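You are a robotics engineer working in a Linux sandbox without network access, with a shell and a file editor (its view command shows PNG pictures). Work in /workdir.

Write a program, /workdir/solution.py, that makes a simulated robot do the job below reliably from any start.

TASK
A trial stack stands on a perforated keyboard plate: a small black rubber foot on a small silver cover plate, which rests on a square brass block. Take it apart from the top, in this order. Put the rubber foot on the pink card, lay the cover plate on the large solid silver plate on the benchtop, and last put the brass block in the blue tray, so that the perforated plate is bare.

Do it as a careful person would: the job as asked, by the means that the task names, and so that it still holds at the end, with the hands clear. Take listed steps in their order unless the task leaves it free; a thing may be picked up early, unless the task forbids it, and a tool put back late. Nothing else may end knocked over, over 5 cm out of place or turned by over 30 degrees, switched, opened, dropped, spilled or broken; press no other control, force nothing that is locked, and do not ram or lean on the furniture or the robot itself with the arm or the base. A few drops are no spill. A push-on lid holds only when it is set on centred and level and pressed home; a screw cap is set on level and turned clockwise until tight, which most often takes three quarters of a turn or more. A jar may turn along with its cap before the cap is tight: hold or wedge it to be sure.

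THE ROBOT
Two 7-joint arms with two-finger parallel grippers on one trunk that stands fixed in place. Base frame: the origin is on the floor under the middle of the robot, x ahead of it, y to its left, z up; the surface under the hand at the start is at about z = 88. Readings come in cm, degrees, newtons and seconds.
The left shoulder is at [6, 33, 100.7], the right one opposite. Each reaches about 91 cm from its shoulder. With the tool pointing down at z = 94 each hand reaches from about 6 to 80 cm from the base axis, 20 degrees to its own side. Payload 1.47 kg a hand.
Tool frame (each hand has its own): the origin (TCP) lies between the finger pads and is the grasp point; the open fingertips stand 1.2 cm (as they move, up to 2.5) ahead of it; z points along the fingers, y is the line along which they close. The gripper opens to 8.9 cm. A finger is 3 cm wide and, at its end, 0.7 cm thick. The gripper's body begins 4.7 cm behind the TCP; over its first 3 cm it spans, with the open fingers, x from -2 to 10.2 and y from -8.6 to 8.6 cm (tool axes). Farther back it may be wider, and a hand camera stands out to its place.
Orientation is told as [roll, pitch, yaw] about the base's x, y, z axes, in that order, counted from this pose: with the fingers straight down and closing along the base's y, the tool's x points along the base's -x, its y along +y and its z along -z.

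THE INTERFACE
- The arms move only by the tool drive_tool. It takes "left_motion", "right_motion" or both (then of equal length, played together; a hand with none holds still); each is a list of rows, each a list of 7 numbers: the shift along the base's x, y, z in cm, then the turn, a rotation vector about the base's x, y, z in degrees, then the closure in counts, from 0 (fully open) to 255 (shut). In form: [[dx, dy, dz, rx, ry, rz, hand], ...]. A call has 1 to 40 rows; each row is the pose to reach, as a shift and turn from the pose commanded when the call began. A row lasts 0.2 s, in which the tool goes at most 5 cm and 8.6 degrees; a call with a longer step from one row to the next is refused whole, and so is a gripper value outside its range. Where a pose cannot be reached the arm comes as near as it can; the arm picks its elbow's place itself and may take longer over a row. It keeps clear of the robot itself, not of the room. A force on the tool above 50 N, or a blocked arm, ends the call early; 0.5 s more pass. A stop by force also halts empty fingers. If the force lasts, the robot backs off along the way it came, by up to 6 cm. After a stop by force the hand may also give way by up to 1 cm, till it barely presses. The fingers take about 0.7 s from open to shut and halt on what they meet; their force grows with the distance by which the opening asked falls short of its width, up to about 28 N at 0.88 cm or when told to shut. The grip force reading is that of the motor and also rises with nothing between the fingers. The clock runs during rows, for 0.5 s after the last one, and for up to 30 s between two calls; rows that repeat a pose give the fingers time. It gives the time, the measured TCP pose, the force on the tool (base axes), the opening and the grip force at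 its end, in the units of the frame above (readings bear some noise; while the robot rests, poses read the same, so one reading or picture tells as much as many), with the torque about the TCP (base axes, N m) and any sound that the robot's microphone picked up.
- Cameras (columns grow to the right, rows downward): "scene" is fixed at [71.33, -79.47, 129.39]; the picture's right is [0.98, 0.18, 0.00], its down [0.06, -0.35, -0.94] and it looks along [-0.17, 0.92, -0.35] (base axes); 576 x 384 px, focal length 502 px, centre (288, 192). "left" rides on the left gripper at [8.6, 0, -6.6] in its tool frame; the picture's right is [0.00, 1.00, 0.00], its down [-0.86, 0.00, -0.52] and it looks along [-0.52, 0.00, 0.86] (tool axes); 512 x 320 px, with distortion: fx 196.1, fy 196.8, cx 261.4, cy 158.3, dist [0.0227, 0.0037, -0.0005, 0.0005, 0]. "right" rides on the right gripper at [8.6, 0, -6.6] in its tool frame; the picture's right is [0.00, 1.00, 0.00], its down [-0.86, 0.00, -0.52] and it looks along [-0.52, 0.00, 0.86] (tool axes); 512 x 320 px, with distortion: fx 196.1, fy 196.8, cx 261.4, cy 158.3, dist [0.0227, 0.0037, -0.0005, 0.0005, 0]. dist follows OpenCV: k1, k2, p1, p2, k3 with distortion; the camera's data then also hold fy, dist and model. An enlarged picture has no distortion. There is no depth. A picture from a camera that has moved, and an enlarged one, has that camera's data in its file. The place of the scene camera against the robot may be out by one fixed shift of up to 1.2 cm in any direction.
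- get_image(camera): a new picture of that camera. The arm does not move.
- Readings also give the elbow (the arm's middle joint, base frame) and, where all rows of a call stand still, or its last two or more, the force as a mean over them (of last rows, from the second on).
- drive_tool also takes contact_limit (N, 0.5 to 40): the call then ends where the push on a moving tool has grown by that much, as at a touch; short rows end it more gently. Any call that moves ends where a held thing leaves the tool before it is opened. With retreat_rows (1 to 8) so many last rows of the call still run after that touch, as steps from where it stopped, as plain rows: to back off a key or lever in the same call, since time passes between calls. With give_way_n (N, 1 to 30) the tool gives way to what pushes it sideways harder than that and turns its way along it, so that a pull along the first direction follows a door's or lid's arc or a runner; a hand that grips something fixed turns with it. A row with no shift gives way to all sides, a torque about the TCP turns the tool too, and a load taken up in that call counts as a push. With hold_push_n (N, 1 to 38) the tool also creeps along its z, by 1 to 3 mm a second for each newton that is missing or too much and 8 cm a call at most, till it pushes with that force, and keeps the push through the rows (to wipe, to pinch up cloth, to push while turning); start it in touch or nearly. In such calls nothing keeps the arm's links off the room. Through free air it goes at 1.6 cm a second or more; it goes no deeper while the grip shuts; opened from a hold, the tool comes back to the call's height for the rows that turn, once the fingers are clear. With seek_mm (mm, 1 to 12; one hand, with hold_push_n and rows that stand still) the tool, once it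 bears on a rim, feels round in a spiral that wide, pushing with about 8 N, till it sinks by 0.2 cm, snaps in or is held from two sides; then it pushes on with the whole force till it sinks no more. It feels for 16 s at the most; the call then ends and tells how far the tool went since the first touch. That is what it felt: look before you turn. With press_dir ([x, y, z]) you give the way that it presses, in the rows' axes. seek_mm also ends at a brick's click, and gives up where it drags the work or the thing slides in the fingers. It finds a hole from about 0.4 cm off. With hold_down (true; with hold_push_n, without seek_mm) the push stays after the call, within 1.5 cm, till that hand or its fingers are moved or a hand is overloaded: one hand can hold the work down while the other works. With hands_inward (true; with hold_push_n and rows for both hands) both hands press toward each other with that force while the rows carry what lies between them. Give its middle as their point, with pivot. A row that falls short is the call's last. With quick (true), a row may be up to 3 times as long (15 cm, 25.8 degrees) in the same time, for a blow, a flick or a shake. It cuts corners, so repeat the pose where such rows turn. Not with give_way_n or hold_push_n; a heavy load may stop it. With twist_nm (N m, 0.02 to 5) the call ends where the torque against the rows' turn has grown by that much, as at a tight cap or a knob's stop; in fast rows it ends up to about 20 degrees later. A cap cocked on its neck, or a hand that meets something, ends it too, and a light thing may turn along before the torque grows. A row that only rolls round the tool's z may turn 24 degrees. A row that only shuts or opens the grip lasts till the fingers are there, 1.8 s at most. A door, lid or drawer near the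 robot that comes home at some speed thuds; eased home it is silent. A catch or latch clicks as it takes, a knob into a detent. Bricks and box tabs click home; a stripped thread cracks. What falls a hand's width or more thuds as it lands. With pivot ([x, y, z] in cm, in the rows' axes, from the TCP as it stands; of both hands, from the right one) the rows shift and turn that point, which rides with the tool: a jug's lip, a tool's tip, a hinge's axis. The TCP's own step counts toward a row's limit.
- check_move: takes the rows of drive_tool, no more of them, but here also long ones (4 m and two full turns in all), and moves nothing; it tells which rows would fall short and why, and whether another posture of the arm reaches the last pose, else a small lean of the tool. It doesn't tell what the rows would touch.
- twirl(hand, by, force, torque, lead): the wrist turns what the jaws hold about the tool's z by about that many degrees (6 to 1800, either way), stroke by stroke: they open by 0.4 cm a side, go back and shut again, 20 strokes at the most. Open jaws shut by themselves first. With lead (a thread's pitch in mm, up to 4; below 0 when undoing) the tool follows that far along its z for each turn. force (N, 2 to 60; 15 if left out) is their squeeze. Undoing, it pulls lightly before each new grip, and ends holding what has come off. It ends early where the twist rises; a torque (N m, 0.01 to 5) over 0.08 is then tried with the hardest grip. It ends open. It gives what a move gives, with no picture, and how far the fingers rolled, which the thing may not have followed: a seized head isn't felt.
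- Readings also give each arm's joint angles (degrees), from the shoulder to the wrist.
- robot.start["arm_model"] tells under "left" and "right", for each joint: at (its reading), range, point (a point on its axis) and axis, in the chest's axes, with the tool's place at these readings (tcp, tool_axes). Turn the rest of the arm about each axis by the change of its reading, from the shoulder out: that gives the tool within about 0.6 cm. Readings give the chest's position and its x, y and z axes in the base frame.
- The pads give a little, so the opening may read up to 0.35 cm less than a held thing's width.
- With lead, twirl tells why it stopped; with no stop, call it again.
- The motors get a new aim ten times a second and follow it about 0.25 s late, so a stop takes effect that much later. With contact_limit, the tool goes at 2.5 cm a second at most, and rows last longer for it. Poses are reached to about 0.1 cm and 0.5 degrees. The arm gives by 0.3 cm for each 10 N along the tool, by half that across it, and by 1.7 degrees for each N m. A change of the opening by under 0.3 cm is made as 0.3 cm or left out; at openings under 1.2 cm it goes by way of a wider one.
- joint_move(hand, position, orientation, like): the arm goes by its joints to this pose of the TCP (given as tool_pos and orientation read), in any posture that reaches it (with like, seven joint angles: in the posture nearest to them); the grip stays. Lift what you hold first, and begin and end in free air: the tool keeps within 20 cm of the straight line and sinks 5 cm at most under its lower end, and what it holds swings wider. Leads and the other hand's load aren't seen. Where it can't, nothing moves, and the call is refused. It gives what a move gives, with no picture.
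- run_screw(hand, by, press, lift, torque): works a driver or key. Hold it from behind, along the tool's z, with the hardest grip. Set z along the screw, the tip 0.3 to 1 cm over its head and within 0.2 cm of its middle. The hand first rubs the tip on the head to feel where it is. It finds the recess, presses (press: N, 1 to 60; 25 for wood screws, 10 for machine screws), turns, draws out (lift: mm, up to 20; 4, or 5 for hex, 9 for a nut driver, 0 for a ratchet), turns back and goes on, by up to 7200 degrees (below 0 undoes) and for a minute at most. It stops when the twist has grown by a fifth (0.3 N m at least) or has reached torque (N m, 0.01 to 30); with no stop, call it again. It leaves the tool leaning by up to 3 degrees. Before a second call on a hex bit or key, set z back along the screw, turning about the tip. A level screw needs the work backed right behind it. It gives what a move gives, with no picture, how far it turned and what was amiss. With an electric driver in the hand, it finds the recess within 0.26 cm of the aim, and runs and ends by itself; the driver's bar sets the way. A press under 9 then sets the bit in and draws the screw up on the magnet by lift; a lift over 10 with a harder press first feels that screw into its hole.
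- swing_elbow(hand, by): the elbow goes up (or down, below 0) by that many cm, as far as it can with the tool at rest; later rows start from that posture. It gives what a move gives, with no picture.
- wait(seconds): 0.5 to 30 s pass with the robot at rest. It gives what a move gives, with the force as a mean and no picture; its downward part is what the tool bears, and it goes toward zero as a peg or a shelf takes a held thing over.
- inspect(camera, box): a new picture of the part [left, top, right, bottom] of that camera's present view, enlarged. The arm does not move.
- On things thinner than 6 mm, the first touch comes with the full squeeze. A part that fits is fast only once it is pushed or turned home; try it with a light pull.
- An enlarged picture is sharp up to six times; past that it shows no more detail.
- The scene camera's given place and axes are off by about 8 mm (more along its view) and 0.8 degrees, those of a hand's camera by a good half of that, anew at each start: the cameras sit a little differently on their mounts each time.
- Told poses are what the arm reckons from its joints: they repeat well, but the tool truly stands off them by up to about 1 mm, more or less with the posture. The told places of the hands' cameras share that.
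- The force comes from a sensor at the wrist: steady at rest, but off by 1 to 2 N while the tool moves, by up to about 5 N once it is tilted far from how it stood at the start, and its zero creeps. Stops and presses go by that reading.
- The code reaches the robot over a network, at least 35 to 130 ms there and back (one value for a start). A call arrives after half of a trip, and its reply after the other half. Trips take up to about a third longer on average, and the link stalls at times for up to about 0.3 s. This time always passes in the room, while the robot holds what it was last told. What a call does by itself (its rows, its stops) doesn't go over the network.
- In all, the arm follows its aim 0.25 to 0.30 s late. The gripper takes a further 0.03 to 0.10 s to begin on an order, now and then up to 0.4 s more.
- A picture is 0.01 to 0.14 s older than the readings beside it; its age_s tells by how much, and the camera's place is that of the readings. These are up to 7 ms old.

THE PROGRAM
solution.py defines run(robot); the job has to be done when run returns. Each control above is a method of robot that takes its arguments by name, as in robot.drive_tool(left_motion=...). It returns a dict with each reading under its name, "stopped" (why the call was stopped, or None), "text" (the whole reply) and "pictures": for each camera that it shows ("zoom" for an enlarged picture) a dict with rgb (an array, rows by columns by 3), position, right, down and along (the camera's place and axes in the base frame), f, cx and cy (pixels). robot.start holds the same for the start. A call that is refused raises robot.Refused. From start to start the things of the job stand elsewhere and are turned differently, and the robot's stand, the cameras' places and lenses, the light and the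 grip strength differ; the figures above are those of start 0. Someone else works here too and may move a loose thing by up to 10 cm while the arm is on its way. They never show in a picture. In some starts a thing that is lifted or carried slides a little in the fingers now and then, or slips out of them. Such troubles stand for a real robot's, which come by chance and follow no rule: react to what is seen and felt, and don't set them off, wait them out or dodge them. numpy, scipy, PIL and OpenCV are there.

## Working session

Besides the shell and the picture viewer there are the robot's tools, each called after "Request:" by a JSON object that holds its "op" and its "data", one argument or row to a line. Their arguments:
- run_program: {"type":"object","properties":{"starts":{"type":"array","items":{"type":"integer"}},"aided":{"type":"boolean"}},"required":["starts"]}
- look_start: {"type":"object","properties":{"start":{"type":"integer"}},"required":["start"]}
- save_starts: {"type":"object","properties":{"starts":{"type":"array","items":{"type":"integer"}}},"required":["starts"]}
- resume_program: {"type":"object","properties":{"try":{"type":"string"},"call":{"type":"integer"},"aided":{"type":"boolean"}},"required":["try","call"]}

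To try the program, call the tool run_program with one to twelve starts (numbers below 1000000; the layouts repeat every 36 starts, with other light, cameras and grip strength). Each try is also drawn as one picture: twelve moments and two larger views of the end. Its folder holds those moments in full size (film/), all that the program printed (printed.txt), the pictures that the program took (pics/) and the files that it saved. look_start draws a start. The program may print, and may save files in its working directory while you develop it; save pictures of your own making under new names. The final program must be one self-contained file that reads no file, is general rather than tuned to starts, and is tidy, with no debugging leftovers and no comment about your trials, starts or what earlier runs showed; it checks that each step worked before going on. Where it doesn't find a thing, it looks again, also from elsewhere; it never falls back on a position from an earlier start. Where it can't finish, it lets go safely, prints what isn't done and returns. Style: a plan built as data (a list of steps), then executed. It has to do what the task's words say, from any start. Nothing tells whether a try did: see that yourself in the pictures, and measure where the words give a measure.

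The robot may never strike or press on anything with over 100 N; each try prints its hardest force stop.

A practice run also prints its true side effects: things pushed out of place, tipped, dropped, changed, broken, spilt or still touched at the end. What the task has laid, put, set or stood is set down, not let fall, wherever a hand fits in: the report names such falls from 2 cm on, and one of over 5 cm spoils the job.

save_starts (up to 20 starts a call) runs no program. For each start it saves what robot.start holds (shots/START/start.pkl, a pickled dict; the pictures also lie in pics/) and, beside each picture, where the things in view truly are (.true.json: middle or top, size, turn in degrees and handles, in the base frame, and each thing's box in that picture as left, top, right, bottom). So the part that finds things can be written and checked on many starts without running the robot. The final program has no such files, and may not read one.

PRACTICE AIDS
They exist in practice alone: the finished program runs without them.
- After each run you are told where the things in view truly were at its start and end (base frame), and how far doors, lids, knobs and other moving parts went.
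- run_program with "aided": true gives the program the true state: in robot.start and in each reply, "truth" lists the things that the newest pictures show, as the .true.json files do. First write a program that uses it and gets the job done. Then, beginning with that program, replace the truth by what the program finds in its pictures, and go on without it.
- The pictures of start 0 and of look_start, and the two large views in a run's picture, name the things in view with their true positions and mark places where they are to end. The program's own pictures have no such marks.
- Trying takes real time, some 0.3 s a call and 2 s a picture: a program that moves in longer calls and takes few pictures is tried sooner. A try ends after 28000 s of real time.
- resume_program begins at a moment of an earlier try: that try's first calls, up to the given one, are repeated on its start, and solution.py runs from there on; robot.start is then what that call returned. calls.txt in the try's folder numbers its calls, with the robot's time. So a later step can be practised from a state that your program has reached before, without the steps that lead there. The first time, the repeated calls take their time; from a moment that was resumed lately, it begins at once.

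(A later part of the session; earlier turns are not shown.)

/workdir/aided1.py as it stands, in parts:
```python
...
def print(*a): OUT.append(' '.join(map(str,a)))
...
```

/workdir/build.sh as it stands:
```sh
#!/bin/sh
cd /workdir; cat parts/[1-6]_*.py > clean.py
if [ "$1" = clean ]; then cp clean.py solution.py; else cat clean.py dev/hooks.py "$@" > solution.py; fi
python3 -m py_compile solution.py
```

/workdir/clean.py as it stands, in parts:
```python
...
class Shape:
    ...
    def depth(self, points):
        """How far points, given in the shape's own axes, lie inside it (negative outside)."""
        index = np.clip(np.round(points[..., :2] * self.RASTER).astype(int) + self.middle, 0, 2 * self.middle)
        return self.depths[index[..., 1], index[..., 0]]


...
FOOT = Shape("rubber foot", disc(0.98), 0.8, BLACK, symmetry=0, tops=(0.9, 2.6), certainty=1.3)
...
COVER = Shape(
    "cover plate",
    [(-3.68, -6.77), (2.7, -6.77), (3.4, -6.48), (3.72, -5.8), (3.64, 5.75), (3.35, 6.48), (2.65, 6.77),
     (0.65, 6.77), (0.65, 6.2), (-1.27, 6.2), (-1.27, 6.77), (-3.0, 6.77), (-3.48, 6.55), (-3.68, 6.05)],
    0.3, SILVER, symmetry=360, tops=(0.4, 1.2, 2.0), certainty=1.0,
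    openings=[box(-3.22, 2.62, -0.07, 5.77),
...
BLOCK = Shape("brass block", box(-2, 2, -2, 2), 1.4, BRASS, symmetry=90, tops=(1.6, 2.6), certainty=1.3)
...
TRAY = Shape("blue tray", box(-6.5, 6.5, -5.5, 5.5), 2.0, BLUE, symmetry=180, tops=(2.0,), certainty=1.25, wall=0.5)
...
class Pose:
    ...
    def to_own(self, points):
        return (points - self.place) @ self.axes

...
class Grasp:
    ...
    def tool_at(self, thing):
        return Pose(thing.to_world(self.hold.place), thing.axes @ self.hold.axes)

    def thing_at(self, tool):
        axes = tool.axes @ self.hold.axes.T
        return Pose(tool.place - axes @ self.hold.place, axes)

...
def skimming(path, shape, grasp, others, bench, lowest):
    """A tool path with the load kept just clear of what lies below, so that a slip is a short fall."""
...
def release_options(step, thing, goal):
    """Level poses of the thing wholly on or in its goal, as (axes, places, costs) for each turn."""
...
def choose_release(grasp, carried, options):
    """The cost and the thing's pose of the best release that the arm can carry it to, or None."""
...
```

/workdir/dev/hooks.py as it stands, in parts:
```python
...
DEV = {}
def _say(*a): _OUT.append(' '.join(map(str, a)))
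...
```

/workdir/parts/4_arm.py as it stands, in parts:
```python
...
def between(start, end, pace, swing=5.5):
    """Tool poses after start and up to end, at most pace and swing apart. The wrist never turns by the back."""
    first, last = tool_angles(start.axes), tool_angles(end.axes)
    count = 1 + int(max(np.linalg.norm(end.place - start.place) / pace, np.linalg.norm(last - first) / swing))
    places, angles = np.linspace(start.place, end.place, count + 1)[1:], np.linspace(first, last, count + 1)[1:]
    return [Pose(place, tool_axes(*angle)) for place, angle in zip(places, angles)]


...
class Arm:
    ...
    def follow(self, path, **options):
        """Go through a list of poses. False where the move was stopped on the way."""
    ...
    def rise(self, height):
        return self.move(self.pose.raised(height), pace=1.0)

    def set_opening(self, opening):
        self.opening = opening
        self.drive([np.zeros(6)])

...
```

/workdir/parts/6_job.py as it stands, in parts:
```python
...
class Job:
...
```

Request:
{"op": "run_program", "data": {
  "starts": [25,26,27,28,29,30,31,32,33,34,35,10]
}}

```text
start 25: the program ran to its end; ended at 183 s after 109 calls; force stops 0; side effects: none; picture: runs/024_start25/film.png
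truly, at the start (base frame, cm): rubber foot middle [71.5, -0.6, 90.4], turned -90.0 degrees; index card middle [53.5, 3.0, 88.0], turned -90.0 degrees; arrow key cover plate middle [71.5, -0.7, 89.9], turned -90.0 degrees; short base plate middle [80.7, -18.6, 88.1], turned -91.0 degrees; brass case foot middle [71.5, -0.8, 89.0], turned -90.0 degrees; finished parts tray top [53.8, -16.1, 88.3], turned -102.0 degrees; finished parts tray middle [53.8, -16.1, 89.0], turned -102.0 degrees; red test key middle [65.0, -43.6, 91.5], slid to -0.0 (shut 0.0, open 0.4); yellow test key middle [65.0, -46.0, 91.5], slid to -0.0 (shut 0.0, open 0.4); green test key middle [65.0, -48.4, 91.5], slid to -0.0 (shut 0.0, open 0.4); blue test key middle [65.0, -50.8, 91.5], slid to -0.0 (shut 0.0, open 0.4); key tester middle [68.0, -48.0, 89.4], turned -90.0 degrees
truly, at the end (base frame, cm): rubber foot middle [53.5, 3.0, 88.4], turned -86.0 degrees; index card middle [53.5, 3.0, 88.0], turned -90.0 degrees; arrow key cover plate middle [80.7, -18.6, 88.4], turned -150.0 degrees; short base plate middle [80.7, -18.6, 88.1], turned -91.0 degrees; brass case foot middle [53.7, -16.0, 89.1], turned -90.0 degrees; finished parts tray top [53.8, -16.1, 88.3], turned -102.0 degrees; blue test key middle [65.0, -50.8, 91.5], slid to -0.0 (shut 0.0, open 0.4); green test key middle [65.0, -48.4, 91.5], slid to -0.0 (shut 0.0, open 0.4); yellow test key middle [65.0, -46.0, 91.5], slid to -0.0 (shut 0.0, open 0.4); red test key middle [65.0, -43.6, 91.5], slid to -0.0 (shut 0.0, open 0.4); red-stem key switch middle [64.7, -61.5, 89.2], turned -66.0 degrees; key tester middle [68.0, -48.0, 89.4], turned -90.0 degrees; brown-stem key switch middle [64.7, -64.8, 89.2], turned -96.0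 degrees; key tester switch middle [69.8, -52.4, 90.8], turned to 9.0 degrees (shut 9.0, open -9.0); blue-stem key switch middle [64.6, -69.0, 89.2], turned -71.0 degrees; switch tray middle [66.5, -65.0, 88.9], turned -88.0 degrees
truly, parts that move: red test key slides from 0 (shut) to 4 (open) mm: -0 at the start, -0 to -0 on the way, -0 at the end; yellow test key slides from 0 (shut) to 4 (open) mm: -0 at the start, -0 to -0 on the way, -0 at the end; green test key slides from 0 (shut) to 4 (open) mm: -0 at the start, -0 to -0 on the way, -0 at the end; blue test key slides from 0 (shut) to 4 (open) mm: -0 at the start, -0 to -0 on the way, -0 at the end; key tester switch turns from 9 (shut) to -9 (open) degrees: 9 at the start, 9 to 9 on the way, 9 at the end
Done: rubber foot to the pink card.
Done: cover plate to the solid plate.
Done: brass block to the blue tray.
grasps 3 short 0 lost 0 slid 0 turns 0 blocked 0 elbow 113.38 none 0

start 26: the program ran to its end; ended at 215 s after 123 calls; force stops 0; side effects: none; picture: runs/024_start26/film.png
truly, at the start (base frame, cm): rubber foot middle [61.5, 9.4, 90.4], turned -90.0 degrees; index card middle [43.5, 13.0, 88.0], turned -90.0 degrees; arrow key cover plate middle [61.5, 9.3, 89.9], turned -90.0 degrees; short base plate middle [70.7, -8.6, 88.1], turned -91.0 degrees; brass case foot middle [61.5, 9.2, 89.0], turned -90.0 degrees; finished parts tray top [30.7, 3.3, 88.3], turned -23.0 degrees; finished parts tray middle [30.7, 3.3, 89.0], turned -23.0 degrees; red test key middle [55.0, -33.6, 91.5], slid to -0.0 (shut 0.0, open 0.4); yellow test key middle [55.0, -36.0, 91.5], slid to -0.0 (shut 0.0, open 0.4); green test key middle [55.0, -38.4, 91.5], slid to -0.0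 (shut 0.0, open 0.4); blue test key middle [55.0, -40.8, 91.5], slid to -0.0 (shut 0.0, open 0.4); key tester middle [58.0, -38.0, 89.4], turned -90.0 degrees; key tester switch middle [59.8, -42.4, 90.8], turned to 9.0 degrees (shut 9.0, open -9.0); number-pad switch plate middle [70.0, 9.4, 88.1], turned -89.0 degrees
truly, at the end (base frame, cm): rubber foot middle [43.6, 12.8, 88.4], turned -85.0 degrees; index card middle [43.5, 13.0, 88.0], turned -90.0 degrees; arrow key cover plate middle [70.8, -8.5, 88.4], turned -91.0 degrees; short base plate middle [70.7, -8.6, 88.1], turned -91.0 degrees; brass case foot middle [30.6, 3.2, 89.1], turned -91.0 degrees; finished parts tray top [30.7, 3.3, 88.3], turned -23.0 degrees; blue test key middle [55.0, -40.8, 91.5], slid to -0.0 (shut 0.0, open 0.4); red-stem key switch middle [54.7, -51.5, 89.2], turned -66.0 degrees; brown-stem key switch middle [54.7, -54.8, 89.2], turned -96.0 degrees; green test key middle [55.0, -38.4, 91.5], slid to -0.0 (shut 0.0, open 0.4); blue-stem key switch middle [54.6, -59.0, 89.2], turned -71.0 degrees; yellow test key middle [55.0, -36.0, 91.5], slid to -0.0 (shut 0.0, open 0.4); switch tray middle [56.5, -55.0, 88.9], turned -88.0 degrees; keycap middle [53.0, -67.8, 91.1], turned -90.0 degrees; red test key middle [55.0, -33.6, 91.5], slid to -0.0 (shut 0.0, open 0.4); brown-stem key switch middle [58.4, -55.0, 89.2], turned -66.0 degrees
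truly, parts that move: red test key slides from 0 (shut) to 4 (open) mm: -0 at the start, -0 to -0 on the way, -0 at the end; yellow test key slides from 0 (shut) to 4 (open) mm: -0 at the start, -0 to -0 on the way, -0 at the end; green test key slides from 0 (shut) to 4 (open) mm: -0 at the start, -0 to -0 on the way, -0 at the end; blue test key slides from 0 (shut) to 4 (open) mm: -0 at the start, -0 to -0 on the way, -0 at the end; key tester switch turns from 9 (shut) to -9 (open) degrees: 9 at the start, 9 to 9 on the way, 9 at the end
Done: rubber foot to the pink card.
Done: cover plate to the solid plate.
Done: brass block to the blue tray.
grasps 4 short 0 lost 1 slid 0 turns 0 blocked 0 elbow 113.21 none 2

start 27: the program ran to its end; ended at 193 s after 108 calls; force stops 0; side effects: none; picture: runs/024_start27/film.png
truly, at the start (base frame, cm): rubber foot middle [66.5, 9.4, 90.4], turned -90.0 degrees; index card middle [48.5, 13.0, 88.0], turned -90.0 degrees; arrow key cover plate middle [66.5, 9.3, 89.9], turned -90.0 degrees; short base plate middle [75.7, -8.6, 88.1], turned -91.0 degrees; brass case foot middle [66.5, 9.2, 89.0], turned -90.0 degrees; finished parts tray top [51.4, -19.3, 88.3], turned 82.0 degrees; finished parts tray middle [51.4, -19.3, 89.0], turned 82.0 degrees; red test key middle [60.0, -33.6, 91.5], slid to -0.0 (shut 0.0, open 0.4); yellow test key middle [60.0, -36.0, 91.5], slid to -0.0 (shut 0.0, open 0.4); green test key middle [60.0, -38.4, 91.5], slid to -0.0 (shut 0.0, open 0.4); divider strip middle [70.0, 24.3, 88.1], turned -91.0 degrees; number-pad switch plate middle [75.0, 9.4, 88.1], turned -89.0 degrees; blue test key middle [60.0, -40.8, 91.5], slid to -0.0 (shut 0.0, open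 0.4)
truly, at the end (base frame, cm): rubber foot middle [48.6, 13.0, 88.4], turned -91.0 degrees; index card middle [48.5, 13.0, 88.0], turned -90.0 degrees; arrow key cover plate middle [75.3, -7.9, 88.4], turned -148.0 degrees; short base plate middle [75.7, -8.6, 88.1], turned -91.0 degrees; brass case foot middle [51.6, -19.3, 89.1], turned -100.0 degrees; finished parts tray top [51.4, -19.3, 88.3], turned 82.0 degrees; green test key middle [60.0, -38.4, 91.5], slid to -0.0 (shut 0.0, open 0.4); yellow test key middle [60.0, -36.0, 91.5], slid to -0.0 (shut 0.0, open 0.4); red test key middle [60.0, -33.6, 91.5], slid to -0.0 (shut 0.0, open 0.4); key tester middle [63.0, -38.0, 89.4], turned -90.0 degrees; finished parts tray middle [51.4, -19.3, 89.0], turned 82.0 degrees; five-light frame plate middle [71.4, 44.0, 88.2], turned -91.0 degrees
truly, parts that move: red test key slides from 0 (shut) to 4 (open) mm: -0 at the start, -0 to -0 on the way, -0 at the end; yellow test key slides from 0 (shut) to 4 (open) mm: -0 at the start, -0 to -0 on the way, -0 at the end; green test key slides from 0 (shut) to 4 (open) mm: -0 at the start, -0 to -0 on the way, -0 at the end; blue test key slides from 0 (shut) to 4 (open) mm: -0 at the start, -0 to -0 on the way, -0 at the end; key tester switch turns from 9 (shut) to -9 (open) degrees: 9 at the start, 9 to 9 on the way, 9 at the end
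Done: rubber foot to the pink card.
Done: cover plate to the solid plate.
Done: brass block to the blue tray.
grasps 3 short 0 lost 1 slid 1 turns 0 blocked 0 elbow 113.31 none 1

start 28: the program ran to its end; ended at 188 s after 110 calls; force stops 0; side effects: none; picture: runs/024_start28/film.png
truly, at the start (base frame, cm): rubber foot middle [66.5, 9.4, 90.4], turned -90.0 degrees; index card middle [48.5, 13.0, 88.0], turned -90.0 degrees; arrow key cover plate middle [66.5, 9.3, 89.9], turned -90.0 degrees; short base plate middle [75.7, -8.6, 88.1], turned -91.0 degrees; brass case foot middle [66.5, 9.2, 89.0], turned -90.0 degrees; finished parts tray top [39.4, -4.4, 88.3], turned 110.0 degrees; finished parts tray middle [39.4, -4.4, 89.0], turned 110.0 degrees; red test key middle [60.0, -33.6, 91.5], slid to -0.0 (shut 0.0, open 0.4); yellow test key middle [60.0, -36.0, 91.5], slid to -0.0 (shut 0.0, open 0.4); divider strip middle [70.0, 24.3, 88.1], turned -91.0 degrees; green test key middle [60.0, -38.4, 91.5], slid to -0.0 (shut 0.0, open 0.4); blue test key middle [60.0, -40.8, 91.5], slid to -0.0 (shut 0.0, open 0.4); number-pad switch plate middle [75.0, 9.4, 88.1], turned -89.0 degrees; key tester middle [63.0, -38.0, 89.4], turned -90.0 degrees; five-light frame plate middle [71.4, 44.0, 88.2], turned -91.0 degrees
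truly, at the end (base frame, cm): rubber foot middle [48.5, 12.9, 88.4], turned -85.0 degrees; index card middle [48.5, 13.0, 88.0], turned -90.0 degrees; arrow key cover plate middle [75.8, -8.6, 88.4], turned -150.0 degrees; short base plate middle [75.7, -8.6, 88.1], turned -91.0 degrees; brass case foot middle [39.4, -4.4, 89.1], turned -90.0 degrees; finished parts tray top [39.4, -4.4, 88.3], turned 110.0 degrees; blue test key middle [60.0, -40.8, 91.5], slid to -0.0 (shut 0.0, open 0.4); red-stem key switch middle [59.7, -51.5, 89.2], turned -66.0 degrees; brown-stem key switch middle [59.7, -54.8, 89.2], turned -96.0 degrees; green test key middle [60.0, -38.4, 91.5], slid to -0.0 (shut 0.0, open 0.4); yellow test key middle [60.0, -36.0, 91.5], slid to -0.0 (shut 0.0, open 0.4); switch tray middle [61.5, -55.0, 88.9], turned -88.0 degrees; red test key middle [60.0, -33.6, 91.5], slid to -0.0 (shut 0.0, open 0.4); red-stem key switch middle [63.5, -51.2, 89.2], turned -91.0 degrees; key tester switch middle [64.8, -42.4, 90.8], turned to 9.0 degrees (shut 9.0, open -9.0); key tester middle [63.0, -38.0, 89.4], turned -90.0 degrees
truly, parts that move: red test key slides from 0 (shut) to 4 (open) mm: -0 at the start, -0 to -0 on the way, -0 at the end; yellow test key slides from 0 (shut) to 4 (open) mm: -0 at the start, -0 to -0 on the way, -0 at the end; green test key slides from 0 (shut) to 4 (open) mm: -0 at the start, -0 to -0 on the way, -0 at the end; blue test key slides from 0 (shut) to 4 (open) mm: -0 at the start, -0 to -0 on the way, -0 at the end; key tester switch turns from 9 (shut) to -9 (open) degrees: 9 at the start, 9 to 9 on the way, 9 at the end
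Done: rubber foot to the pink card.
Done: cover plate to the solid plate.
Done: brass block to the blue tray.
grasps 3 short 0 lost 0 slid 0 turns 0 blocked 0 elbow 113.21 none 1

start 29: the program ran to its end; ended at 198 s after 111 calls; force stops 0; side effects: none; picture: runs/024_start29/film.png
truly, at the start (base frame, cm): rubber foot middle [61.5, 4.4, 90.4], turned -90.0 degrees; index card middle [43.5, 8.0, 88.0], turned -90.0 degrees; arrow key cover plate middle [61.5, 4.3, 89.9], turned -90.0 degrees; short base plate middle [70.7, -13.6, 88.1], turned -91.0 degrees; brass case foot middle [61.5, 4.2, 89.0], turned -90.0 degrees; finished parts tray top [31.2, -28.7, 88.3], turned -142.0 degrees; finished parts tray middle [31.2, -28.7, 89.0], turned -142.0 degrees; red test key middle [55.0, -38.6, 91.5], slid to -0.0 (shut 0.0, open 0.4); yellow test key middle [55.0, -41.0, 91.5], slid to -0.0 (shut 0.0, open 0.4); green test key middle [55.0, -43.4, 91.5], slid to -0.0 (shut 0.0, open 0.4); blue test key middle [55.0, -45.8, 91.5], slid to -0.0 (shut 0.0, open 0.4); key tester middle [58.0, -43.0, 89.4], turned -90.0 degrees; key tester switch middle [59.8, -47.4, 90.8], turned to 9.0 degrees (shut 9.0, open -9.0); divider strip middle [65.0, 19.3, 88.1], turned -91.0 degrees
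truly, at the end (base frame, cm): rubber foot middle [43.5, 8.1, 88.4], turned -86.0 degrees; index card middle [43.5, 8.0, 88.0], turned -90.0 degrees; arrow key cover plate middle [70.7, -13.5, 88.4], turned -91.0 degrees; short base plate middle [70.7, -13.6, 88.1], turned -91.0 degrees; brass case foot middle [31.2, -28.8, 89.1], turned -90.0 degrees; finished parts tray top [31.2, -28.7, 88.3], turned -142.0 degrees; blue test key middle [55.0, -45.8, 91.5], slid to -0.0 (shut 0.0, open 0.4); green test key middle [55.0, -43.4, 91.5], slid to -0.0 (shut 0.0, open 0.4); yellow test key middle [55.0, -41.0, 91.5], slid to -0.0 (shut 0.0, open 0.4); red test key middle [55.0, -38.6, 91.5], slid to -0.0 (shut 0.0, open 0.4); finished parts tray middle [31.2, -28.7, 89.0], turned -142.0 degrees; key tester switch middle [59.8, -47.4, 90.8], turned to 9.0 degrees (shut 9.0, open -9.0); key tester middle [58.0, -43.0, 89.4], turned -90.0 degrees; switch tray middle [56.5, -60.0, 88.9], turned -88.0 degrees; keycap display block middle [53.0, -76.0, 89.3], turned -90.0 degrees; five-light frame plate middle [66.4, 39.0, 88.2], turned -91.0 degrees
truly, parts that move: red test key slides from 0 (shut) to 4 (open) mm: -0 at the start, -0 to -0 on the way, -0 at the end; yellow test key slides from 0 (shut) to 4 (open) mm: -0 at the start, -0 to -0 on the way, -0 at the end; green test key slides from 0 (shut) to 4 (open) mm: -0 at the start, -0 to -0 on the way, -0 at the end; blue test key slides from 0 (shut) to 4 (open) mm: -0 at the start, -0 to -0 on the way, -0 at the end; key tester switch turns from 9 (shut) to -9 (open) degrees: 9 at the start, 9 to 9 on the way, 9 at the end
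Done: rubber foot to the pink card.
Done: cover plate to the solid plate.
Done: brass block to the blue tray.
grasps 3 short 0 lost 0 slid 0 turns 0 blocked 0 elbow 108.0 none 1

start 30: the program ran to its end; ended at 187 s after 112 calls; force stops 0; side effects: none; picture: runs/024_start30/film.png
truly, at the start (base frame, cm): rubber foot middle [61.5, 4.4, 90.4], turned -90.0 degrees; index card middle [43.5, 8.0, 88.0], turned -90.0 degrees; arrow key cover plate middle [61.5, 4.3, 89.9], turned -90.0 degrees; short base plate middle [70.7, -13.6, 88.1], turned -91.0 degrees; brass case foot middle [61.5, 4.2, 89.0], turned -90.0 degrees; finished parts tray top [34.2, -23.8, 88.3], turned -114.0 degrees; finished parts tray middle [34.2, -23.8, 89.0], turned -114.0 degrees; red test key middle [55.0, -38.6, 91.5], slid to -0.0 (shut 0.0, open 0.4); yellow test key middle [55.0, -41.0, 91.5], slid to -0.0 (shut 0.0, open 0.4); green test key middle [55.0, -43.4, 91.5], slid to -0.0 (shut 0.0, open 0.4); blue test key middle [55.0, -45.8, 91.5], slid to -0.0 (shut 0.0, open 0.4); divider strip middle [65.0, 19.3, 88.1], turned -91.0 degrees; key tester middle [58.0, -43.0, 89.4], turned -90.0 degrees; number-pad switch plate middle [70.0, 4.4, 88.1], turned -89.0 degrees
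truly, at the end (base frame, cm): rubber foot middle [43.5, 8.1, 88.4], turned -92.0 degrees; index card middle [43.5, 8.0, 88.0], turned -90.0 degrees; arrow key cover plate middle [70.6, -13.6, 88.4], turned -90.0 degrees; short base plate middle [70.7, -13.6, 88.1], turned -91.0 degrees; brass case foot middle [34.0, -24.1, 89.1], turned -90.0 degrees; finished parts tray top [34.2, -23.8, 88.3], turned -114.0 degrees; blue test key middle [55.0, -45.8, 91.5], slid to -0.0 (shut 0.0, open 0.4); green test key middle [55.0, -43.4, 91.5], slid to -0.0 (shut 0.0, open 0.4); yellow test key middle [55.0, -41.0, 91.5], slid to -0.0 (shut 0.0, open 0.4); red test key middle [55.0, -38.6, 91.5], slid to -0.0 (shut 0.0, open 0.4); red-stem key switch middle [54.7, -56.5, 89.2], turned -66.0 degrees; brown-stem key switch middle [54.7, -59.8, 89.2], turned -96.0 degrees; key tester switch middle [59.8, -47.4, 90.8], turned to 9.0 degrees (shut 9.0, open -9.0); key tester middle [58.0, -43.0, 89.4], turned -90.0 degrees; blue-stem key switch middle [54.6, -64.0, 89.2], turned -71.0 degrees; switch tray middle [56.5, -60.0, 88.9], turned -88.0 degrees
truly, parts that move: red test key slides from 0 (shut) to 4 (open) mm: -0 at the start, -0 to -0 on the way, -0 at the end; yellow test key slides from 0 (shut) to 4 (open) mm: -0 at the start, -0 to -0 on the way, -0 at the end; green test key slides from 0 (shut) to 4 (open) mm: -0 at the start, -0 to -0 on the way, -0 at the end; blue test key slides from 0 (shut) to 4 (open) mm: -0 at the start, -0 to -0 on the way, -0 at the end; key tester switch turns from 9 (shut) to -9 (open) degrees: 9 at the start, 9 to 9 on the way, 9 at the end
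Done: rubber foot to the pink card.
Done: cover plate to the solid plate.
Done: brass block to the blue tray.
grasps 3 short 0 lost 0 slid 1 turns 0 blocked 0 elbow 113.01 none 1

start 31: the program ran to its end; ended at 189 s after 111 calls; force stops 0; side effects: none; picture: runs/024_start31/film.png
truly, at the start (base frame, cm): rubber foot middle [61.5, 14.4, 90.4], turned -90.0 degrees; index card middle [43.5, 18.0, 88.0], turned -90.0 degrees; arrow key cover plate middle [61.5, 14.3, 89.9], turned -90.0 degrees; short base plate middle [70.7, -3.6, 88.1], turned -91.0 degrees; brass case foot middle [61.5, 14.2, 89.0], turned -90.0 degrees; finished parts tray top [28.8, -21.2, 88.3], turned -74.0 degrees; finished parts tray middle [28.8, -21.2, 89.0], turned -74.0 degrees; aluminium offcut middle [50.2, 71.5, 88.1], turned -26.0 degrees; red test key middle [55.0, -28.6, 91.5], slid to -0.0 (shut 0.0, open 0.4); yellow test key middle [55.0, -31.0, 91.5], slid to -0.0 (shut 0.0, open 0.4); green test key middle [55.0, -33.4, 91.5], slid to -0.0 (shut 0.0, open 0.4); blue test key middle [55.0, -35.8, 91.5], slid to -0.0 (shut 0.0, open 0.4); key tester middle [58.0, -33.0, 89.4], turned -90.0 degrees; aluminium offcut middle [51.9, 88.8, 88.1], turned -64.0 degrees; key tester switch middle [59.8, -37.4, 90.8], turned to 9.0 degrees (shut 9.0, open -9.0); aluminium offcut middle [49.8, 91.2, 88.1], turned -12.0 degrees
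truly, at the end (base frame, cm): rubber foot middle [43.6, 18.0, 88.4], turned -85.0 degrees; index card middle [43.6, 18.0, 88.0], turned -90.0 degrees; arrow key cover plate middle [70.8, -3.7, 88.4], turned -31.0 degrees; short base plate middle [70.7, -3.6, 88.1], turned -91.0 degrees; brass case foot middle [28.3, -21.2, 89.1], turned -91.0 degrees; finished parts tray top [28.8, -21.2, 88.3], turned -74.0 degrees; red-stem key switch middle [54.7, -46.5, 89.2], turned -66.0 degrees; blue test key middle [55.0, -35.8, 91.5], slid to -0.0 (shut 0.0, open 0.4); switch tray middle [56.5, -50.0, 88.9], turned -88.0 degrees; green test key middle [55.0, -33.4, 91.5], slid to -0.0 (shut 0.0, open 0.4); yellow test key middle [55.0, -31.0, 91.5], slid to -0.0 (shut 0.0, open 0.4); key tester switch middle [59.8, -37.4, 90.8], turned to 9.0 degrees (shut 9.0, open -9.0); red test key middle [55.0, -28.6, 91.5], slid to -0.0 (shut 0.0, open 0.4); key tester middle [58.0, -33.0, 89.4], turned -90.0 degrees; finished parts tray middle [28.8, -21.2, 89.0], turned -74.0 degrees; five-light frame plate middle [66.4, 49.0, 88.2], turned -91.0 degrees
truly, parts that move: red test key slides from 0 (shut) to 4 (open) mm: -0 at the start, -0 to -0 on the way, -0 at the end; yellow test key slides from 0 (shut) to 4 (open) mm: -0 at the start, -0 to -0 on the way, -0 at the end; green test key slides from 0 (shut) to 4 (open) mm: -0 at the start, -0 to -0 on the way, -0 at the end; blue test key slides from 0 (shut) to 4 (open) mm: -0 at the start, -0 to -0 on the way, -0 at the end; key tester switch turns from 9 (shut) to -9 (open) degrees: 9 at the start, 9 to 9 on the way, 9 at the end
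Done: rubber foot to the pink card.
Done: cover plate to the solid plate.
Done: brass block to the blue tray.
grasps 3 short 0 lost 0 slid 0 turns 0 blocked 0 elbow 109.11 none 0

start 32: the program ran to its end; ended at 183 s after 109 calls; force stops 0; side effects: none; picture: runs/024_start32/film.png
truly, at the start (base frame, cm): rubber foot middle [61.5, 4.4, 90.4], turned -90.0 degrees; index card middle [43.5, 8.0, 88.0], turned -90.0 degrees; arrow key cover plate middle [61.5, 4.3, 89.9], turned -90.0 degrees; short base plate middle [70.7, -13.6, 88.1], turned -91.0 degrees; brass case foot middle [61.5, 4.2, 89.0], turned -90.0 degrees; finished parts tray top [40.8, -12.9, 88.3], turned -22.0 degrees; finished parts tray middle [40.8, -12.9, 89.0], turned -22.0 degrees; red test key middle [55.0, -38.6, 91.5], slid to -0.0 (shut 0.0, open 0.4); divider strip middle [65.0, 19.3, 88.1], turned -91.0 degrees; yellow test key middle [55.0, -41.0, 91.5], slid to -0.0 (shut 0.0, open 0.4); green test key middle [55.0, -43.4, 91.5], slid to -0.0 (shut 0.0, open 0.4); number-pad switch plate middle [70.0, 4.4, 88.1], turned -89.0 degrees; blue test key middle [55.0, -45.8, 91.5], slid to -0.0 (shut 0.0, open 0.4); five-light frame plate middle [66.4, 39.0, 88.2], turned -91.0 degrees; key tester middle [58.0, -43.0, 89.4], turned -90.0 degrees
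truly, at the end (base frame, cm): rubber foot middle [43.6, 7.6, 88.4], turned -87.0 degrees; index card middle [43.5, 8.0, 88.0], turned -90.0 degrees; arrow key cover plate middle [70.8, -13.5, 88.4], turned -91.0 degrees; short base plate middle [70.7, -13.6, 88.1], turned -91.0 degrees; brass case foot middle [40.8, -12.9, 89.1], turned -91.0 degrees; finished parts tray top [40.8, -12.9, 88.3], turned -22.0 degrees; blue test key middle [55.0, -45.8, 91.5], slid to -0.0 (shut 0.0, open 0.4); green test key middle [55.0, -43.4, 91.5], slid to -0.0 (shut 0.0, open 0.4); yellow test key middle [55.0, -41.0, 91.5], slid to -0.0 (shut 0.0, open 0.4); red test key middle [55.0, -38.6, 91.5], slid to -0.0 (shut 0.0, open 0.4); key tester middle [58.0, -43.0, 89.4], turned -90.0 degrees; switch tray middle [56.5, -60.0, 88.9], turned -88.0 degrees; five-light frame plate middle [66.4, 39.0, 88.2], turned -91.0 degrees
truly, parts that move: red test key slides from 0 (shut) to 4 (open) mm: -0 at the start, -0 to -0 on the way, -0 at the end; yellow test key slides from 0 (shut) to 4 (open) mm: -0 at the start, -0 to -0 on the way, -0 at the end; green test key slides from 0 (shut) to 4 (open) mm: -0 at the start, -0 to -0 on the way, -0 at the end; blue test key slides from 0 (shut) to 4 (open) mm: -0 at the start, -0 to -0 on the way, -0 at the end; key tester switch turns from 9 (shut) to -9 (open) degrees: 9 at the start, 9 to 9 on the way, 9 at the end
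Done: rubber foot to the pink card.
Done: cover plate to the solid plate.
Done: brass block to the blue tray.
grasps 3 short 0 lost 0 slid 0 turns 0 blocked 0 elbow 112.91 none 1

start 33: the program ran to its end; ended at 192 s after 111 calls; force stops 0; side effects: none; picture: runs/024_start33/film.png
truly, at the start (base frame, cm): rubber foot middle [71.5, 14.4, 90.4], turned -90.0 degrees; index card middle [53.5, 18.0, 88.0], turned -90.0 degrees; arrow key cover plate middle [71.5, 14.3, 89.9], turned -90.0 degrees; short base plate middle [80.7, -3.6, 88.1], turned -91.0 degrees; brass case foot middle [71.5, 14.2, 89.0], turned -90.0 degrees; finished parts tray top [51.9, -21.0, 88.3], turned 139.0 degrees; finished parts tray middle [51.9, -21.0, 89.0], turned 139.0 degrees; aluminium offcut middle [60.2, 71.5, 88.1], turned -26.0 degrees; red test key middle [65.0, -28.6, 91.5], slid to -0.0 (shut 0.0, open 0.4)
truly, at the end (base frame, cm): rubber foot middle [53.6, 17.8, 88.4], turned -87.0 degrees; index card middle [53.5, 18.0, 88.0], turned -90.0 degrees; arrow key cover plate middle [78.4, -2.7, 88.4], turned -20.0 degrees; short base plate middle [80.7, -3.6, 88.1], turned -91.0 degrees; brass case foot middle [51.7, -21.0, 89.1], turned -111.0 degrees; finished parts tray top [51.9, -21.0, 88.3], turned 139.0 degrees; switch tray middle [66.5, -50.0, 88.9], turned -88.0 degrees; keycap display block middle [63.0, -66.0, 89.3], turned -90.0 degrees; finished parts tray middle [51.9, -21.0, 89.0], turned 139.0 degrees; aluminium offcut middle [60.2, 71.5, 88.1], turned -26.0 degrees; key tester switch middle [69.8, -37.4, 90.8], turned to 9.0 degrees (shut 9.0, open -9.0)
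truly, parts that move: red test key slides from 0 (shut) to 4 (open) mm: -0 at the start, -0 to -0 on the way, -0 at the end; blue test key slides from 0 (shut) to 4 (open) mm: -0 at the start, -0 to -0 on the way, -0 at the end; green test key slides from 0 (shut) to 4 (open) mm: -0 at the start, -0 to -0 on the way, -0 at the end; yellow test key slides from 0 (shut) to 4 (open) mm: -0 at the start, -0 to -0 on the way, -0 at the end; key tester switch turns from 9 (shut) to -9 (open) degrees: 9 at the start, 9 to 9 on the way, 9 at the end
Done: rubber foot to the pink card.
Done: cover plate to the solid plate.
Done: brass block to the blue tray.
grasps 3 short 0 lost 0 slid 0 turns 0 blocked 0 elbow 109.3 none 0

start 34: the program ran to its end; ended at 230 s after 138 calls; force stops 0; side effects: none; picture: runs/024_start34/film.png
truly, at the start (base frame, cm): rubber foot middle [71.5, 9.4, 90.4], turned -90.0 degrees; index card middle [53.5, 13.0, 88.0], turned -90.0 degrees; arrow key cover plate middle [71.5, 9.3, 89.9], turned -90.0 degrees; short base plate middle [80.7, -8.5, 88.1], turned -91.0 degrees; brass case foot middle [71.5, 9.3, 89.0], turned -90.0 degrees; finished parts tray top [57.5, -23.4, 88.3], turned 93.0 degrees; finished parts tray middle [57.5, -23.4, 89.0], turned 93.0 degrees; red test key middle [65.0, -33.6, 91.5], slid to -0.0 (shut 0.0, open 0.4); yellow test key middle [65.0, -36.0, 91.5], slid to -0.0 (shut 0.0, open 0.4); green test key middle [65.0, -38.4, 91.5], slid to -0.0 (shut 0.0, open 0.4); blue test key middle [65.0, -40.8, 91.5], slid to -0.0 (shut 0.0, open 0.4); key tester middle [68.0, -38.0, 89.4], turned -90.0 degrees; key tester switch middle [69.8, -42.4, 90.8], turned to 9.0 degrees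 (shut 9.0, open -9.0); red-stem key switch middle [64.7, -51.5, 89.2], turned -66.0 degrees
truly, at the end (base frame, cm): rubber foot middle [53.6, 12.8, 88.4], turned -86.0 degrees; index card middle [53.5, 13.0, 88.0], turned -90.0 degrees; arrow key cover plate middle [78.6, -7.7, 88.4], turned -33.0 degrees; short base plate middle [80.7, -8.5, 88.1], turned -91.0 degrees; brass case foot middle [57.6, -23.4, 89.1], turned -92.0 degrees; finished parts tray top [57.5, -23.4, 88.3], turned 93.0 degrees; blue test key middle [65.0, -40.8, 91.5], slid to -0.0 (shut 0.0, open 0.4); brown-stem key switch middle [64.7, -54.7, 89.2], turned -96.0 degrees; green test key middle [65.0, -38.4, 91.5], slid to -0.0 (shut 0.0, open 0.4); yellow test key middle [65.0, -36.0, 91.5], slid to -0.0 (shut 0.0, open 0.4); keycap middle [63.0, -67.8, 91.1], turned -90.0 degrees; switch tray middle [66.5, -55.0, 88.9], turned -88.0 degrees; red test key middle [65.0, -33.6, 91.5], slid to -0.0 (shut 0.0, open 0.4); brown-stem key switch middle [68.4, -55.0, 89.2], turned -66.0 degrees; key tester switch middle [69.8, -42.4, 90.8], turned to 9.0 degrees (shut 9.0, open -9.0); blue-stem key switch middle [68.5, -58.7, 89.2], turned -69.0 degrees
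truly, parts that move: red test key slides from 0 (shut) to 4 (open) mm: -0 at the start, -0 to -0 on the way, -0 at the end; yellow test key slides from 0 (shut) to 4 (open) mm: -0 at the start, -0 to -0 on the way, -0 at the end; green test key slides from 0 (shut) to 4 (open) mm: -0 at the start, -0 to -0 on the way, -0 at the end; blue test key slides from 0 (shut) to 4 (open) mm: -0 at the start, -0 to -0 on the way, -0 at the end; key tester switch turns from 9 (shut) to -9 (open) degrees: 9 at the start, 9 to 9 on the way, 9 at the end
Done: rubber foot to the pink card.
Done: cover plate to the solid plate.
Done: brass block to the blue tray.
grasps 5 short 0 lost 2 slid 1 turns 0 blocked 0 elbow 108.31 none 2

start 35: the program ran to its end; ended at 186 s after 109 calls; force stops 0; side effects: none; picture: runs/024_start35/film.png
truly, at the start (base frame, cm): rubber foot middle [61.5, 14.4, 90.4], turned -90.0 degrees; index card middle [43.5, 18.0, 88.0], turned -90.0 degrees; arrow key cover plate middle [61.5, 14.3, 89.9], turned -90.0 degrees; short base plate middle [70.7, -3.6, 88.1], turned -91.0 degrees; brass case foot middle [61.5, 14.2, 89.0], turned -90.0 degrees; finished parts tray top [37.1, -13.0, 88.3], turned 121.0 degrees; finished parts tray middle [37.1, -13.0, 89.0], turned 121.0 degrees; red test key middle [55.0, -28.6, 91.5], slid to -0.0 (shut 0.0, open 0.4); yellow test key middle [55.0, -31.0, 91.5], slid to -0.0 (shut 0.0, open 0.4); green test key middle [55.0, -33.4, 91.5], slid to -0.0 (shut 0.0, open 0.4); blue test key middle [55.0, -35.8, 91.5], slid to -0.0 (shut 0.0, open 0.4); key tester middle [58.0, -33.0, 89.4], turned -90.0 degrees; key tester switch middle [59.8, -37.4, 90.8], turned to 9.0 degrees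 (shut 9.0, open -9.0); red-stem key switch middle [54.7, -46.5, 89.2], turned -66.0 degrees
truly, at the end (base frame, cm): rubber foot middle [43.6, 17.8, 88.4], turned -86.0 degrees; index card middle [43.5, 18.0, 88.0], turned -90.0 degrees; arrow key cover plate middle [70.1, -2.7, 88.4], turned -21.0 degrees; short base plate middle [70.7, -3.6, 88.1], turned -91.0 degrees; brass case foot middle [37.2, -13.1, 89.1], turned -91.0 degrees; finished parts tray top [37.1, -13.0, 88.3], turned 121.0 degrees; brown-stem key switch middle [54.7, -49.8, 89.2], turned -96.0 degrees; red-stem key switch middle [54.7, -46.5, 89.2], turned -66.0 degrees; blue test key middle [55.0, -35.8, 91.5], slid to -0.0 (shut 0.0, open 0.4); switch tray middle [56.5, -50.0, 88.9], turned -88.0 degrees; green test key middle [55.0, -33.4, 91.5], slid to -0.0 (shut 0.0, open 0.4); yellow test key middle [55.0, -31.0, 91.5], slid to -0.0 (shut 0.0, open 0.4); key tester switch middle [59.8, -37.4, 90.8], turned to 9.0 degrees (shut 9.0, open -9.0); red test key middle [55.0, -28.6, 91.5], slid to -0.0 (shut 0.0, open 0.4); key tester middle [58.0, -33.0, 89.4], turned -90.0 degrees; five-light frame plate middle [66.4, 49.0, 88.2], turned -91.0 degrees
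truly, parts that move: red test key slides from 0 (shut) to 4 (open) mm: -0 at the start, -0 to -0 on the way, -0 at the end; yellow test key slides from 0 (shut) to 4 (open) mm: -0 at the start, -0 to -0 on the way, -0 at the end; green test key slides from 0 (shut) to 4 (open) mm: -0 at the start, -0 to -0 on the way, -0 at the end; blue test key slides from 0 (shut) to 4 (open) mm: -0 at the start, -0 to -0 on the way, -0 at the end; key tester switch turns from 9 (shut) to -9 (open) degrees: 9 at the start, 9 to 9 on the way, 9 at the end
Done: rubber foot to the pink card.
Done: cover plate to the solid plate.
Done: brass block to the blue tray.
grasps 3 short 0 lost 0 slid 0 turns 0 blocked 0 elbow 112.1 none 1

start 10: the program ran to its end; ended at 190 s after 110 calls; force stops 0; side effects: none; picture: runs/024_start10/film.png
truly, at the start (base frame, cm): rubber foot middle [61.5, 9.4, 90.4], turned -90.0 degrees; index card middle [43.5, 13.0, 88.0], turned -90.0 degrees; arrow key cover plate middle [61.5, 9.3, 89.9], turned -90.0 degrees; short base plate middle [70.7, -8.6, 88.1], turned -91.0 degrees; brass case foot middle [61.5, 9.2, 89.0], turned -90.0 degrees; finished parts tray top [40.2, -4.8, 88.3], turned 104.0 degrees; finished parts tray middle [40.2, -4.8, 89.0], turned 104.0 degrees; red test key middle [55.0, -33.6, 91.5], slid to -0.0 (shut 0.0, open 0.4); yellow test key middle [55.0, -36.0, 91.5], slid to -0.0 (shut 0.0, open 0.4); green test key middle [55.0, -38.4, 91.5], slid to -0.0 (shut 0.0, open 0.4); divider strip middle [65.0, 24.3, 88.1], turned -91.0 degrees; blue test key middle [55.0, -40.8, 91.5], slid to -0.0 (shut 0.0, open 0.4); key tester middle [58.0, -38.0, 89.4], turned -90.0 degrees; number-pad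 switch plate middle [70.0, 9.4, 88.1], turned -89.0 degrees; five-light frame plate middle [66.4, 44.0, 88.2], turned -91.0 degrees
truly, at the end (base frame, cm): rubber foot middle [43.5, 13.0, 88.4], turned -90.0 degrees; index card middle [43.5, 13.0, 88.0], turned -90.0 degrees; arrow key cover plate middle [70.7, -8.6, 88.4], turned -91.0 degrees; short base plate middle [70.7, -8.6, 88.1], turned -91.0 degrees; brass case foot middle [40.2, -4.9, 89.1], turned -90.0 degrees; finished parts tray top [40.2, -4.8, 88.3], turned 104.0 degrees; blue test key middle [55.0, -40.8, 91.5], slid to -0.0 (shut 0.0, open 0.4); green test key middle [55.0, -38.4, 91.5], slid to -0.0 (shut 0.0, open 0.4); yellow test key middle [55.0, -36.0, 91.5], slid to -0.0 (shut 0.0, open 0.4); switch tray middle [56.5, -55.0, 88.9], turned -88.0 degrees; red test key middle [55.0, -33.6, 91.5], slid to -0.0 (shut 0.0, open 0.4); key tester middle [58.0, -38.0, 89.4], turned -90.0 degrees; five-light frame plate middle [66.4, 44.0, 88.2], turned -91.0 degrees
truly, parts that move: red test key slides from 0 (shut) to 4 (open) mm: -0 at the start, -0 to -0 on the way, -0 at the end; yellow test key slides from 0 (shut) to 4 (open) mm: -0 at the start, -0 to -0 on the way, -0 at the end; green test key slides from 0 (shut) to 4 (open) mm: -0 at the start, -0 to -0 on the way, -0 at the end; blue test key slides from 0 (shut) to 4 (open) mm: -0 at the start, -0 to -0 on the way, -0 at the end; key tester switch turns from 9 (shut) to -9 (open) degrees: 9 at the start, 9 to 9 on the way, 9 at the end
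Done: rubber foot to the pink card.
Done: cover plate to the solid plate.
Done: brass block to the blue tray.
grasps 3 short 0 lost 0 slid 0 turns 0 blocked 0 elbow 113.21 none 1
```

```bash
cd /workdir && cat > dev/ev.py <<'EOF'
import re,sys,glob,numpy as np
for d in sys.argv[1:]:
  for f in sorted(glob.glob(f'runs/{d}/log.txt')):
    L=open(f).read().split('\n'); print('==',f[5:-8], [l[7:13] for l in L if l.startswith(' TAPER')])
    for i,l in enumerate(L):
        m=re.search(r'F (\[.*?\])',l)
        if 'left the' in l or l.startswith((' SLID',' TURN')) or 'SHORT' in l or 'blocked' in l or (m and np.linalg.norm(eval(m[1]))>9) or ('FIND' in l and 'None' in l and ' 1 None' not in l):
            print('  ',i,re.sub(r' E .*?j \[.*?\]','',l).strip()[:170])
EOF
python3 dev/ev.py '024_*'
```

```text
== 024_start10 ['-0.051', '-0.052']
== 024_start25 ['-0.050', '-0.051']
== 024_start26 ['-0.048', '-0.052']
   80 l 166.1 27 [51.18, 7.12, 94.0] [-0.6  0.2 -0.2] F [0.0, 0.1, 0.3] gap 0.0 17.7  stopped in row 10 (left hand): the held thing left the tool; the commanded pose is now the
== 024_start27 ['-0.045', '-0.045']
   54 SLID [66.22  9.15 92.02] yaw -0.0 tilt 0.5 -> [66.32  9.06 91.02] yaw -0.1 tilt 7.9
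   59 r 130.5 2 [74.46, -9.23, 93.17] [29.4 25.6  1.1] F [0.0, 0.2, -0.2] gap 5.26 3.4  stopped in row 3 (right hand): the held thing left the tool; the commanded pose is now t
== 024_start28 ['-0.047', '-0.050']
== 024_start29 ['-0.050', '-0.049']
== 024_start30 ['-0.049', '-0.050']
   54 SLID [62.02  4.1  91.88] yaw 0.1 tilt 0.7 -> [62.11  4.15 91.03] yaw -0.1 tilt 15.8
== 024_start31 ['-0.050', '-0.051']
== 024_start32 ['-0.049', '-0.051']
== 024_start33 ['-0.047', '-0.054']
== 024_start34 ['-0.048', '-0.049']
   54 SLID [73.9   3.75 92.14] yaw 17.6 tilt 0.1 -> [73.94  3.43 91.57] yaw 17.9 tilt 2.8
   81 l 154.6 30 [67.15, -0.89, 94.31] [-13.1  18.3   0.2] F [-0.4, 0.7, 0.2] gap 0.0 22.4  stopped in row 10 (left hand): the held thing left the tool; the commanded pose is n
   97 r 179.9 23 [65.61, -3.42, 94.22] [-7.9  9.1  0.5] F [0.1, 0.2, 0.1] gap 0.0 22.1  stopped in row 5 (right hand): the held thing left the tool; the commanded pose is now t
== 024_start35 ['-0.053', '-0.054']
```

View /workdir/runs/024_start34/film.png

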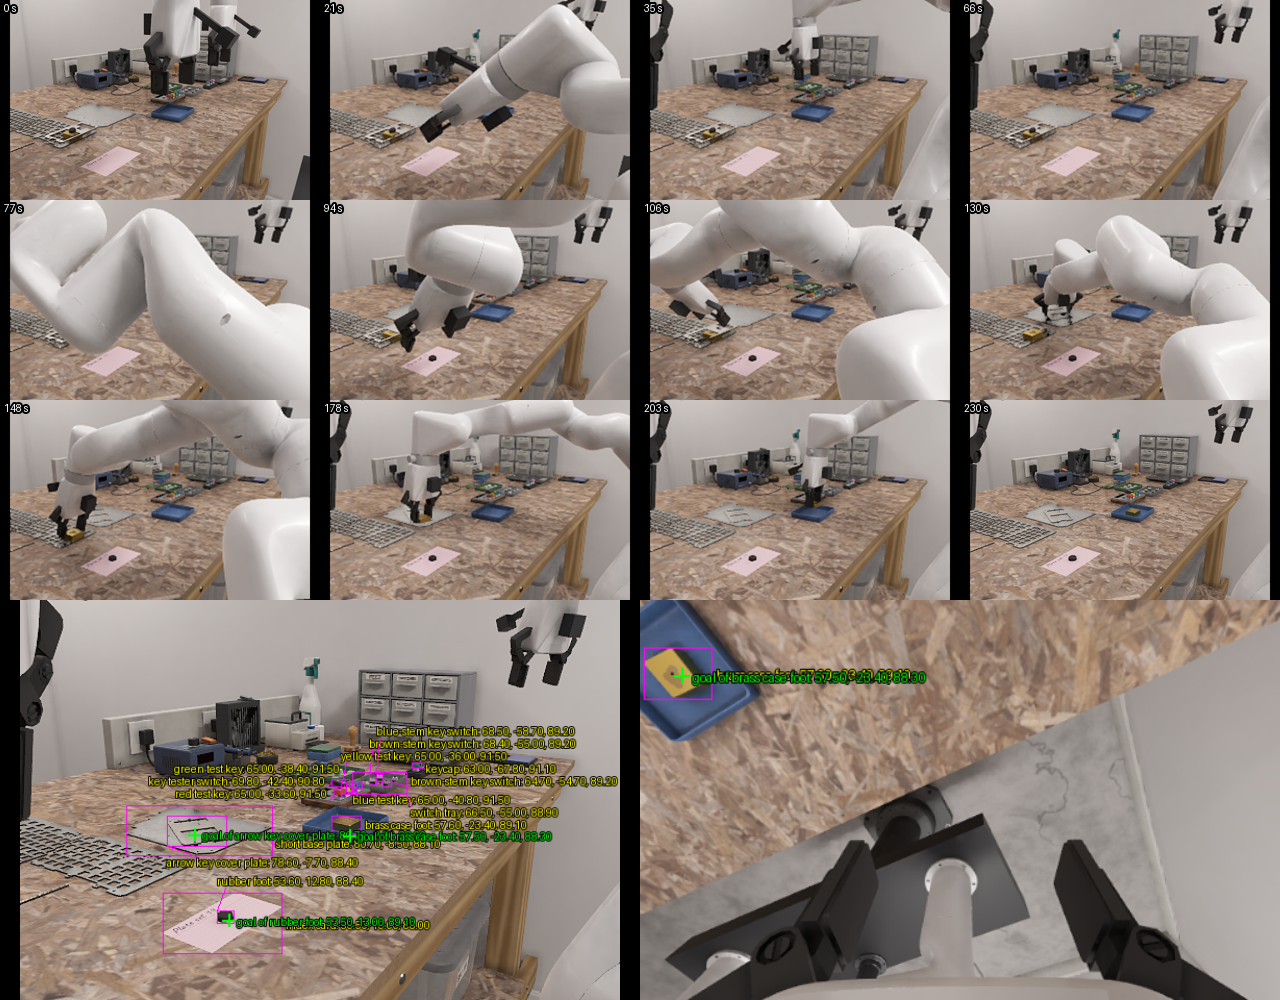

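```bash
cd /workdir && cat > dev/x_drop.py <<'EOF'

# dev: let go of each piece once at an awkward moment, to try the recovery
_carry = Job.carry
_dropped = set()
def _setup(robot):
    DEV['robot'] = robot
    DEV['rng'] = np.random.default_rng(int(robot.start['pictures']['scene']['rgb'].sum()) + SEED)
DEV['setup'] = _setup
NAMES = {FOOT: 'rubber foot', COVER: 'arrow key cover plate', BLOCK: 'brass case foot'}
def _truth(arm, shape):
    for cam in (arm.hand, 'scene'):
        T = [t for t in DEV['robot'].get_image(camera=cam)['truth'] if t['name'] == NAMES[shape] and 'centre' in t]
        if T: return T[0]['centre'], T[0]['tilt']
def _c(s, step, grasp, lowest):
    if step.thing in _dropped or step.thing not in WHICH: return _carry(s, step, grasp, lowest)
    _dropped.add(step.thing); rng = DEV['rng']
    arm, carried = grasp.arm, grasp.thing_at(grasp.arm.pose)
    choice = choose_release(grasp, carried, release_options(step, carried, s.poses[step.goal]))
    path = [arm.pose] + between(arm.pose, grasp.tool_at(choice[1]), .3, 1.5)
    lifted, *path = skimming(path, step.thing, grasp, s.poses, s.bench, lowest)
    P = np.array([grasp.thing_at(p).place for p in path])
    if step.thing is FOOT: n = np.argmax(np.linalg.norm((P - carried.place)[:, :2], axis=1) > rng.uniform(0.5, 5))
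    elif step.thing is COVER: n = int(len(P) * rng.uniform(.08, .6))
    else: n = np.argmax(TRAY.depth(s.poses[TRAY].to_own(P)) > rng.uniform(-1.8, 2))
    arm.follow(between(arm.pose, lifted, .7)); arm.follow(path[:n + 1][::-1][::3][::-1])
    keep = arm.opening; arm.set_opening(min(8.88, arm.gap + 1.2)); arm.rise(2.5); arm.set_opening(0)
    print('dropped', step.thing.name, _truth(arm, step.thing)); _say(' DROPPED')
    return False
Job.carry = _c
SEED, WHICH = 0, (FOOT, COVER, BLOCK)
EOF
./build.sh dev/x_drop.py
```

```text
(no output)
```

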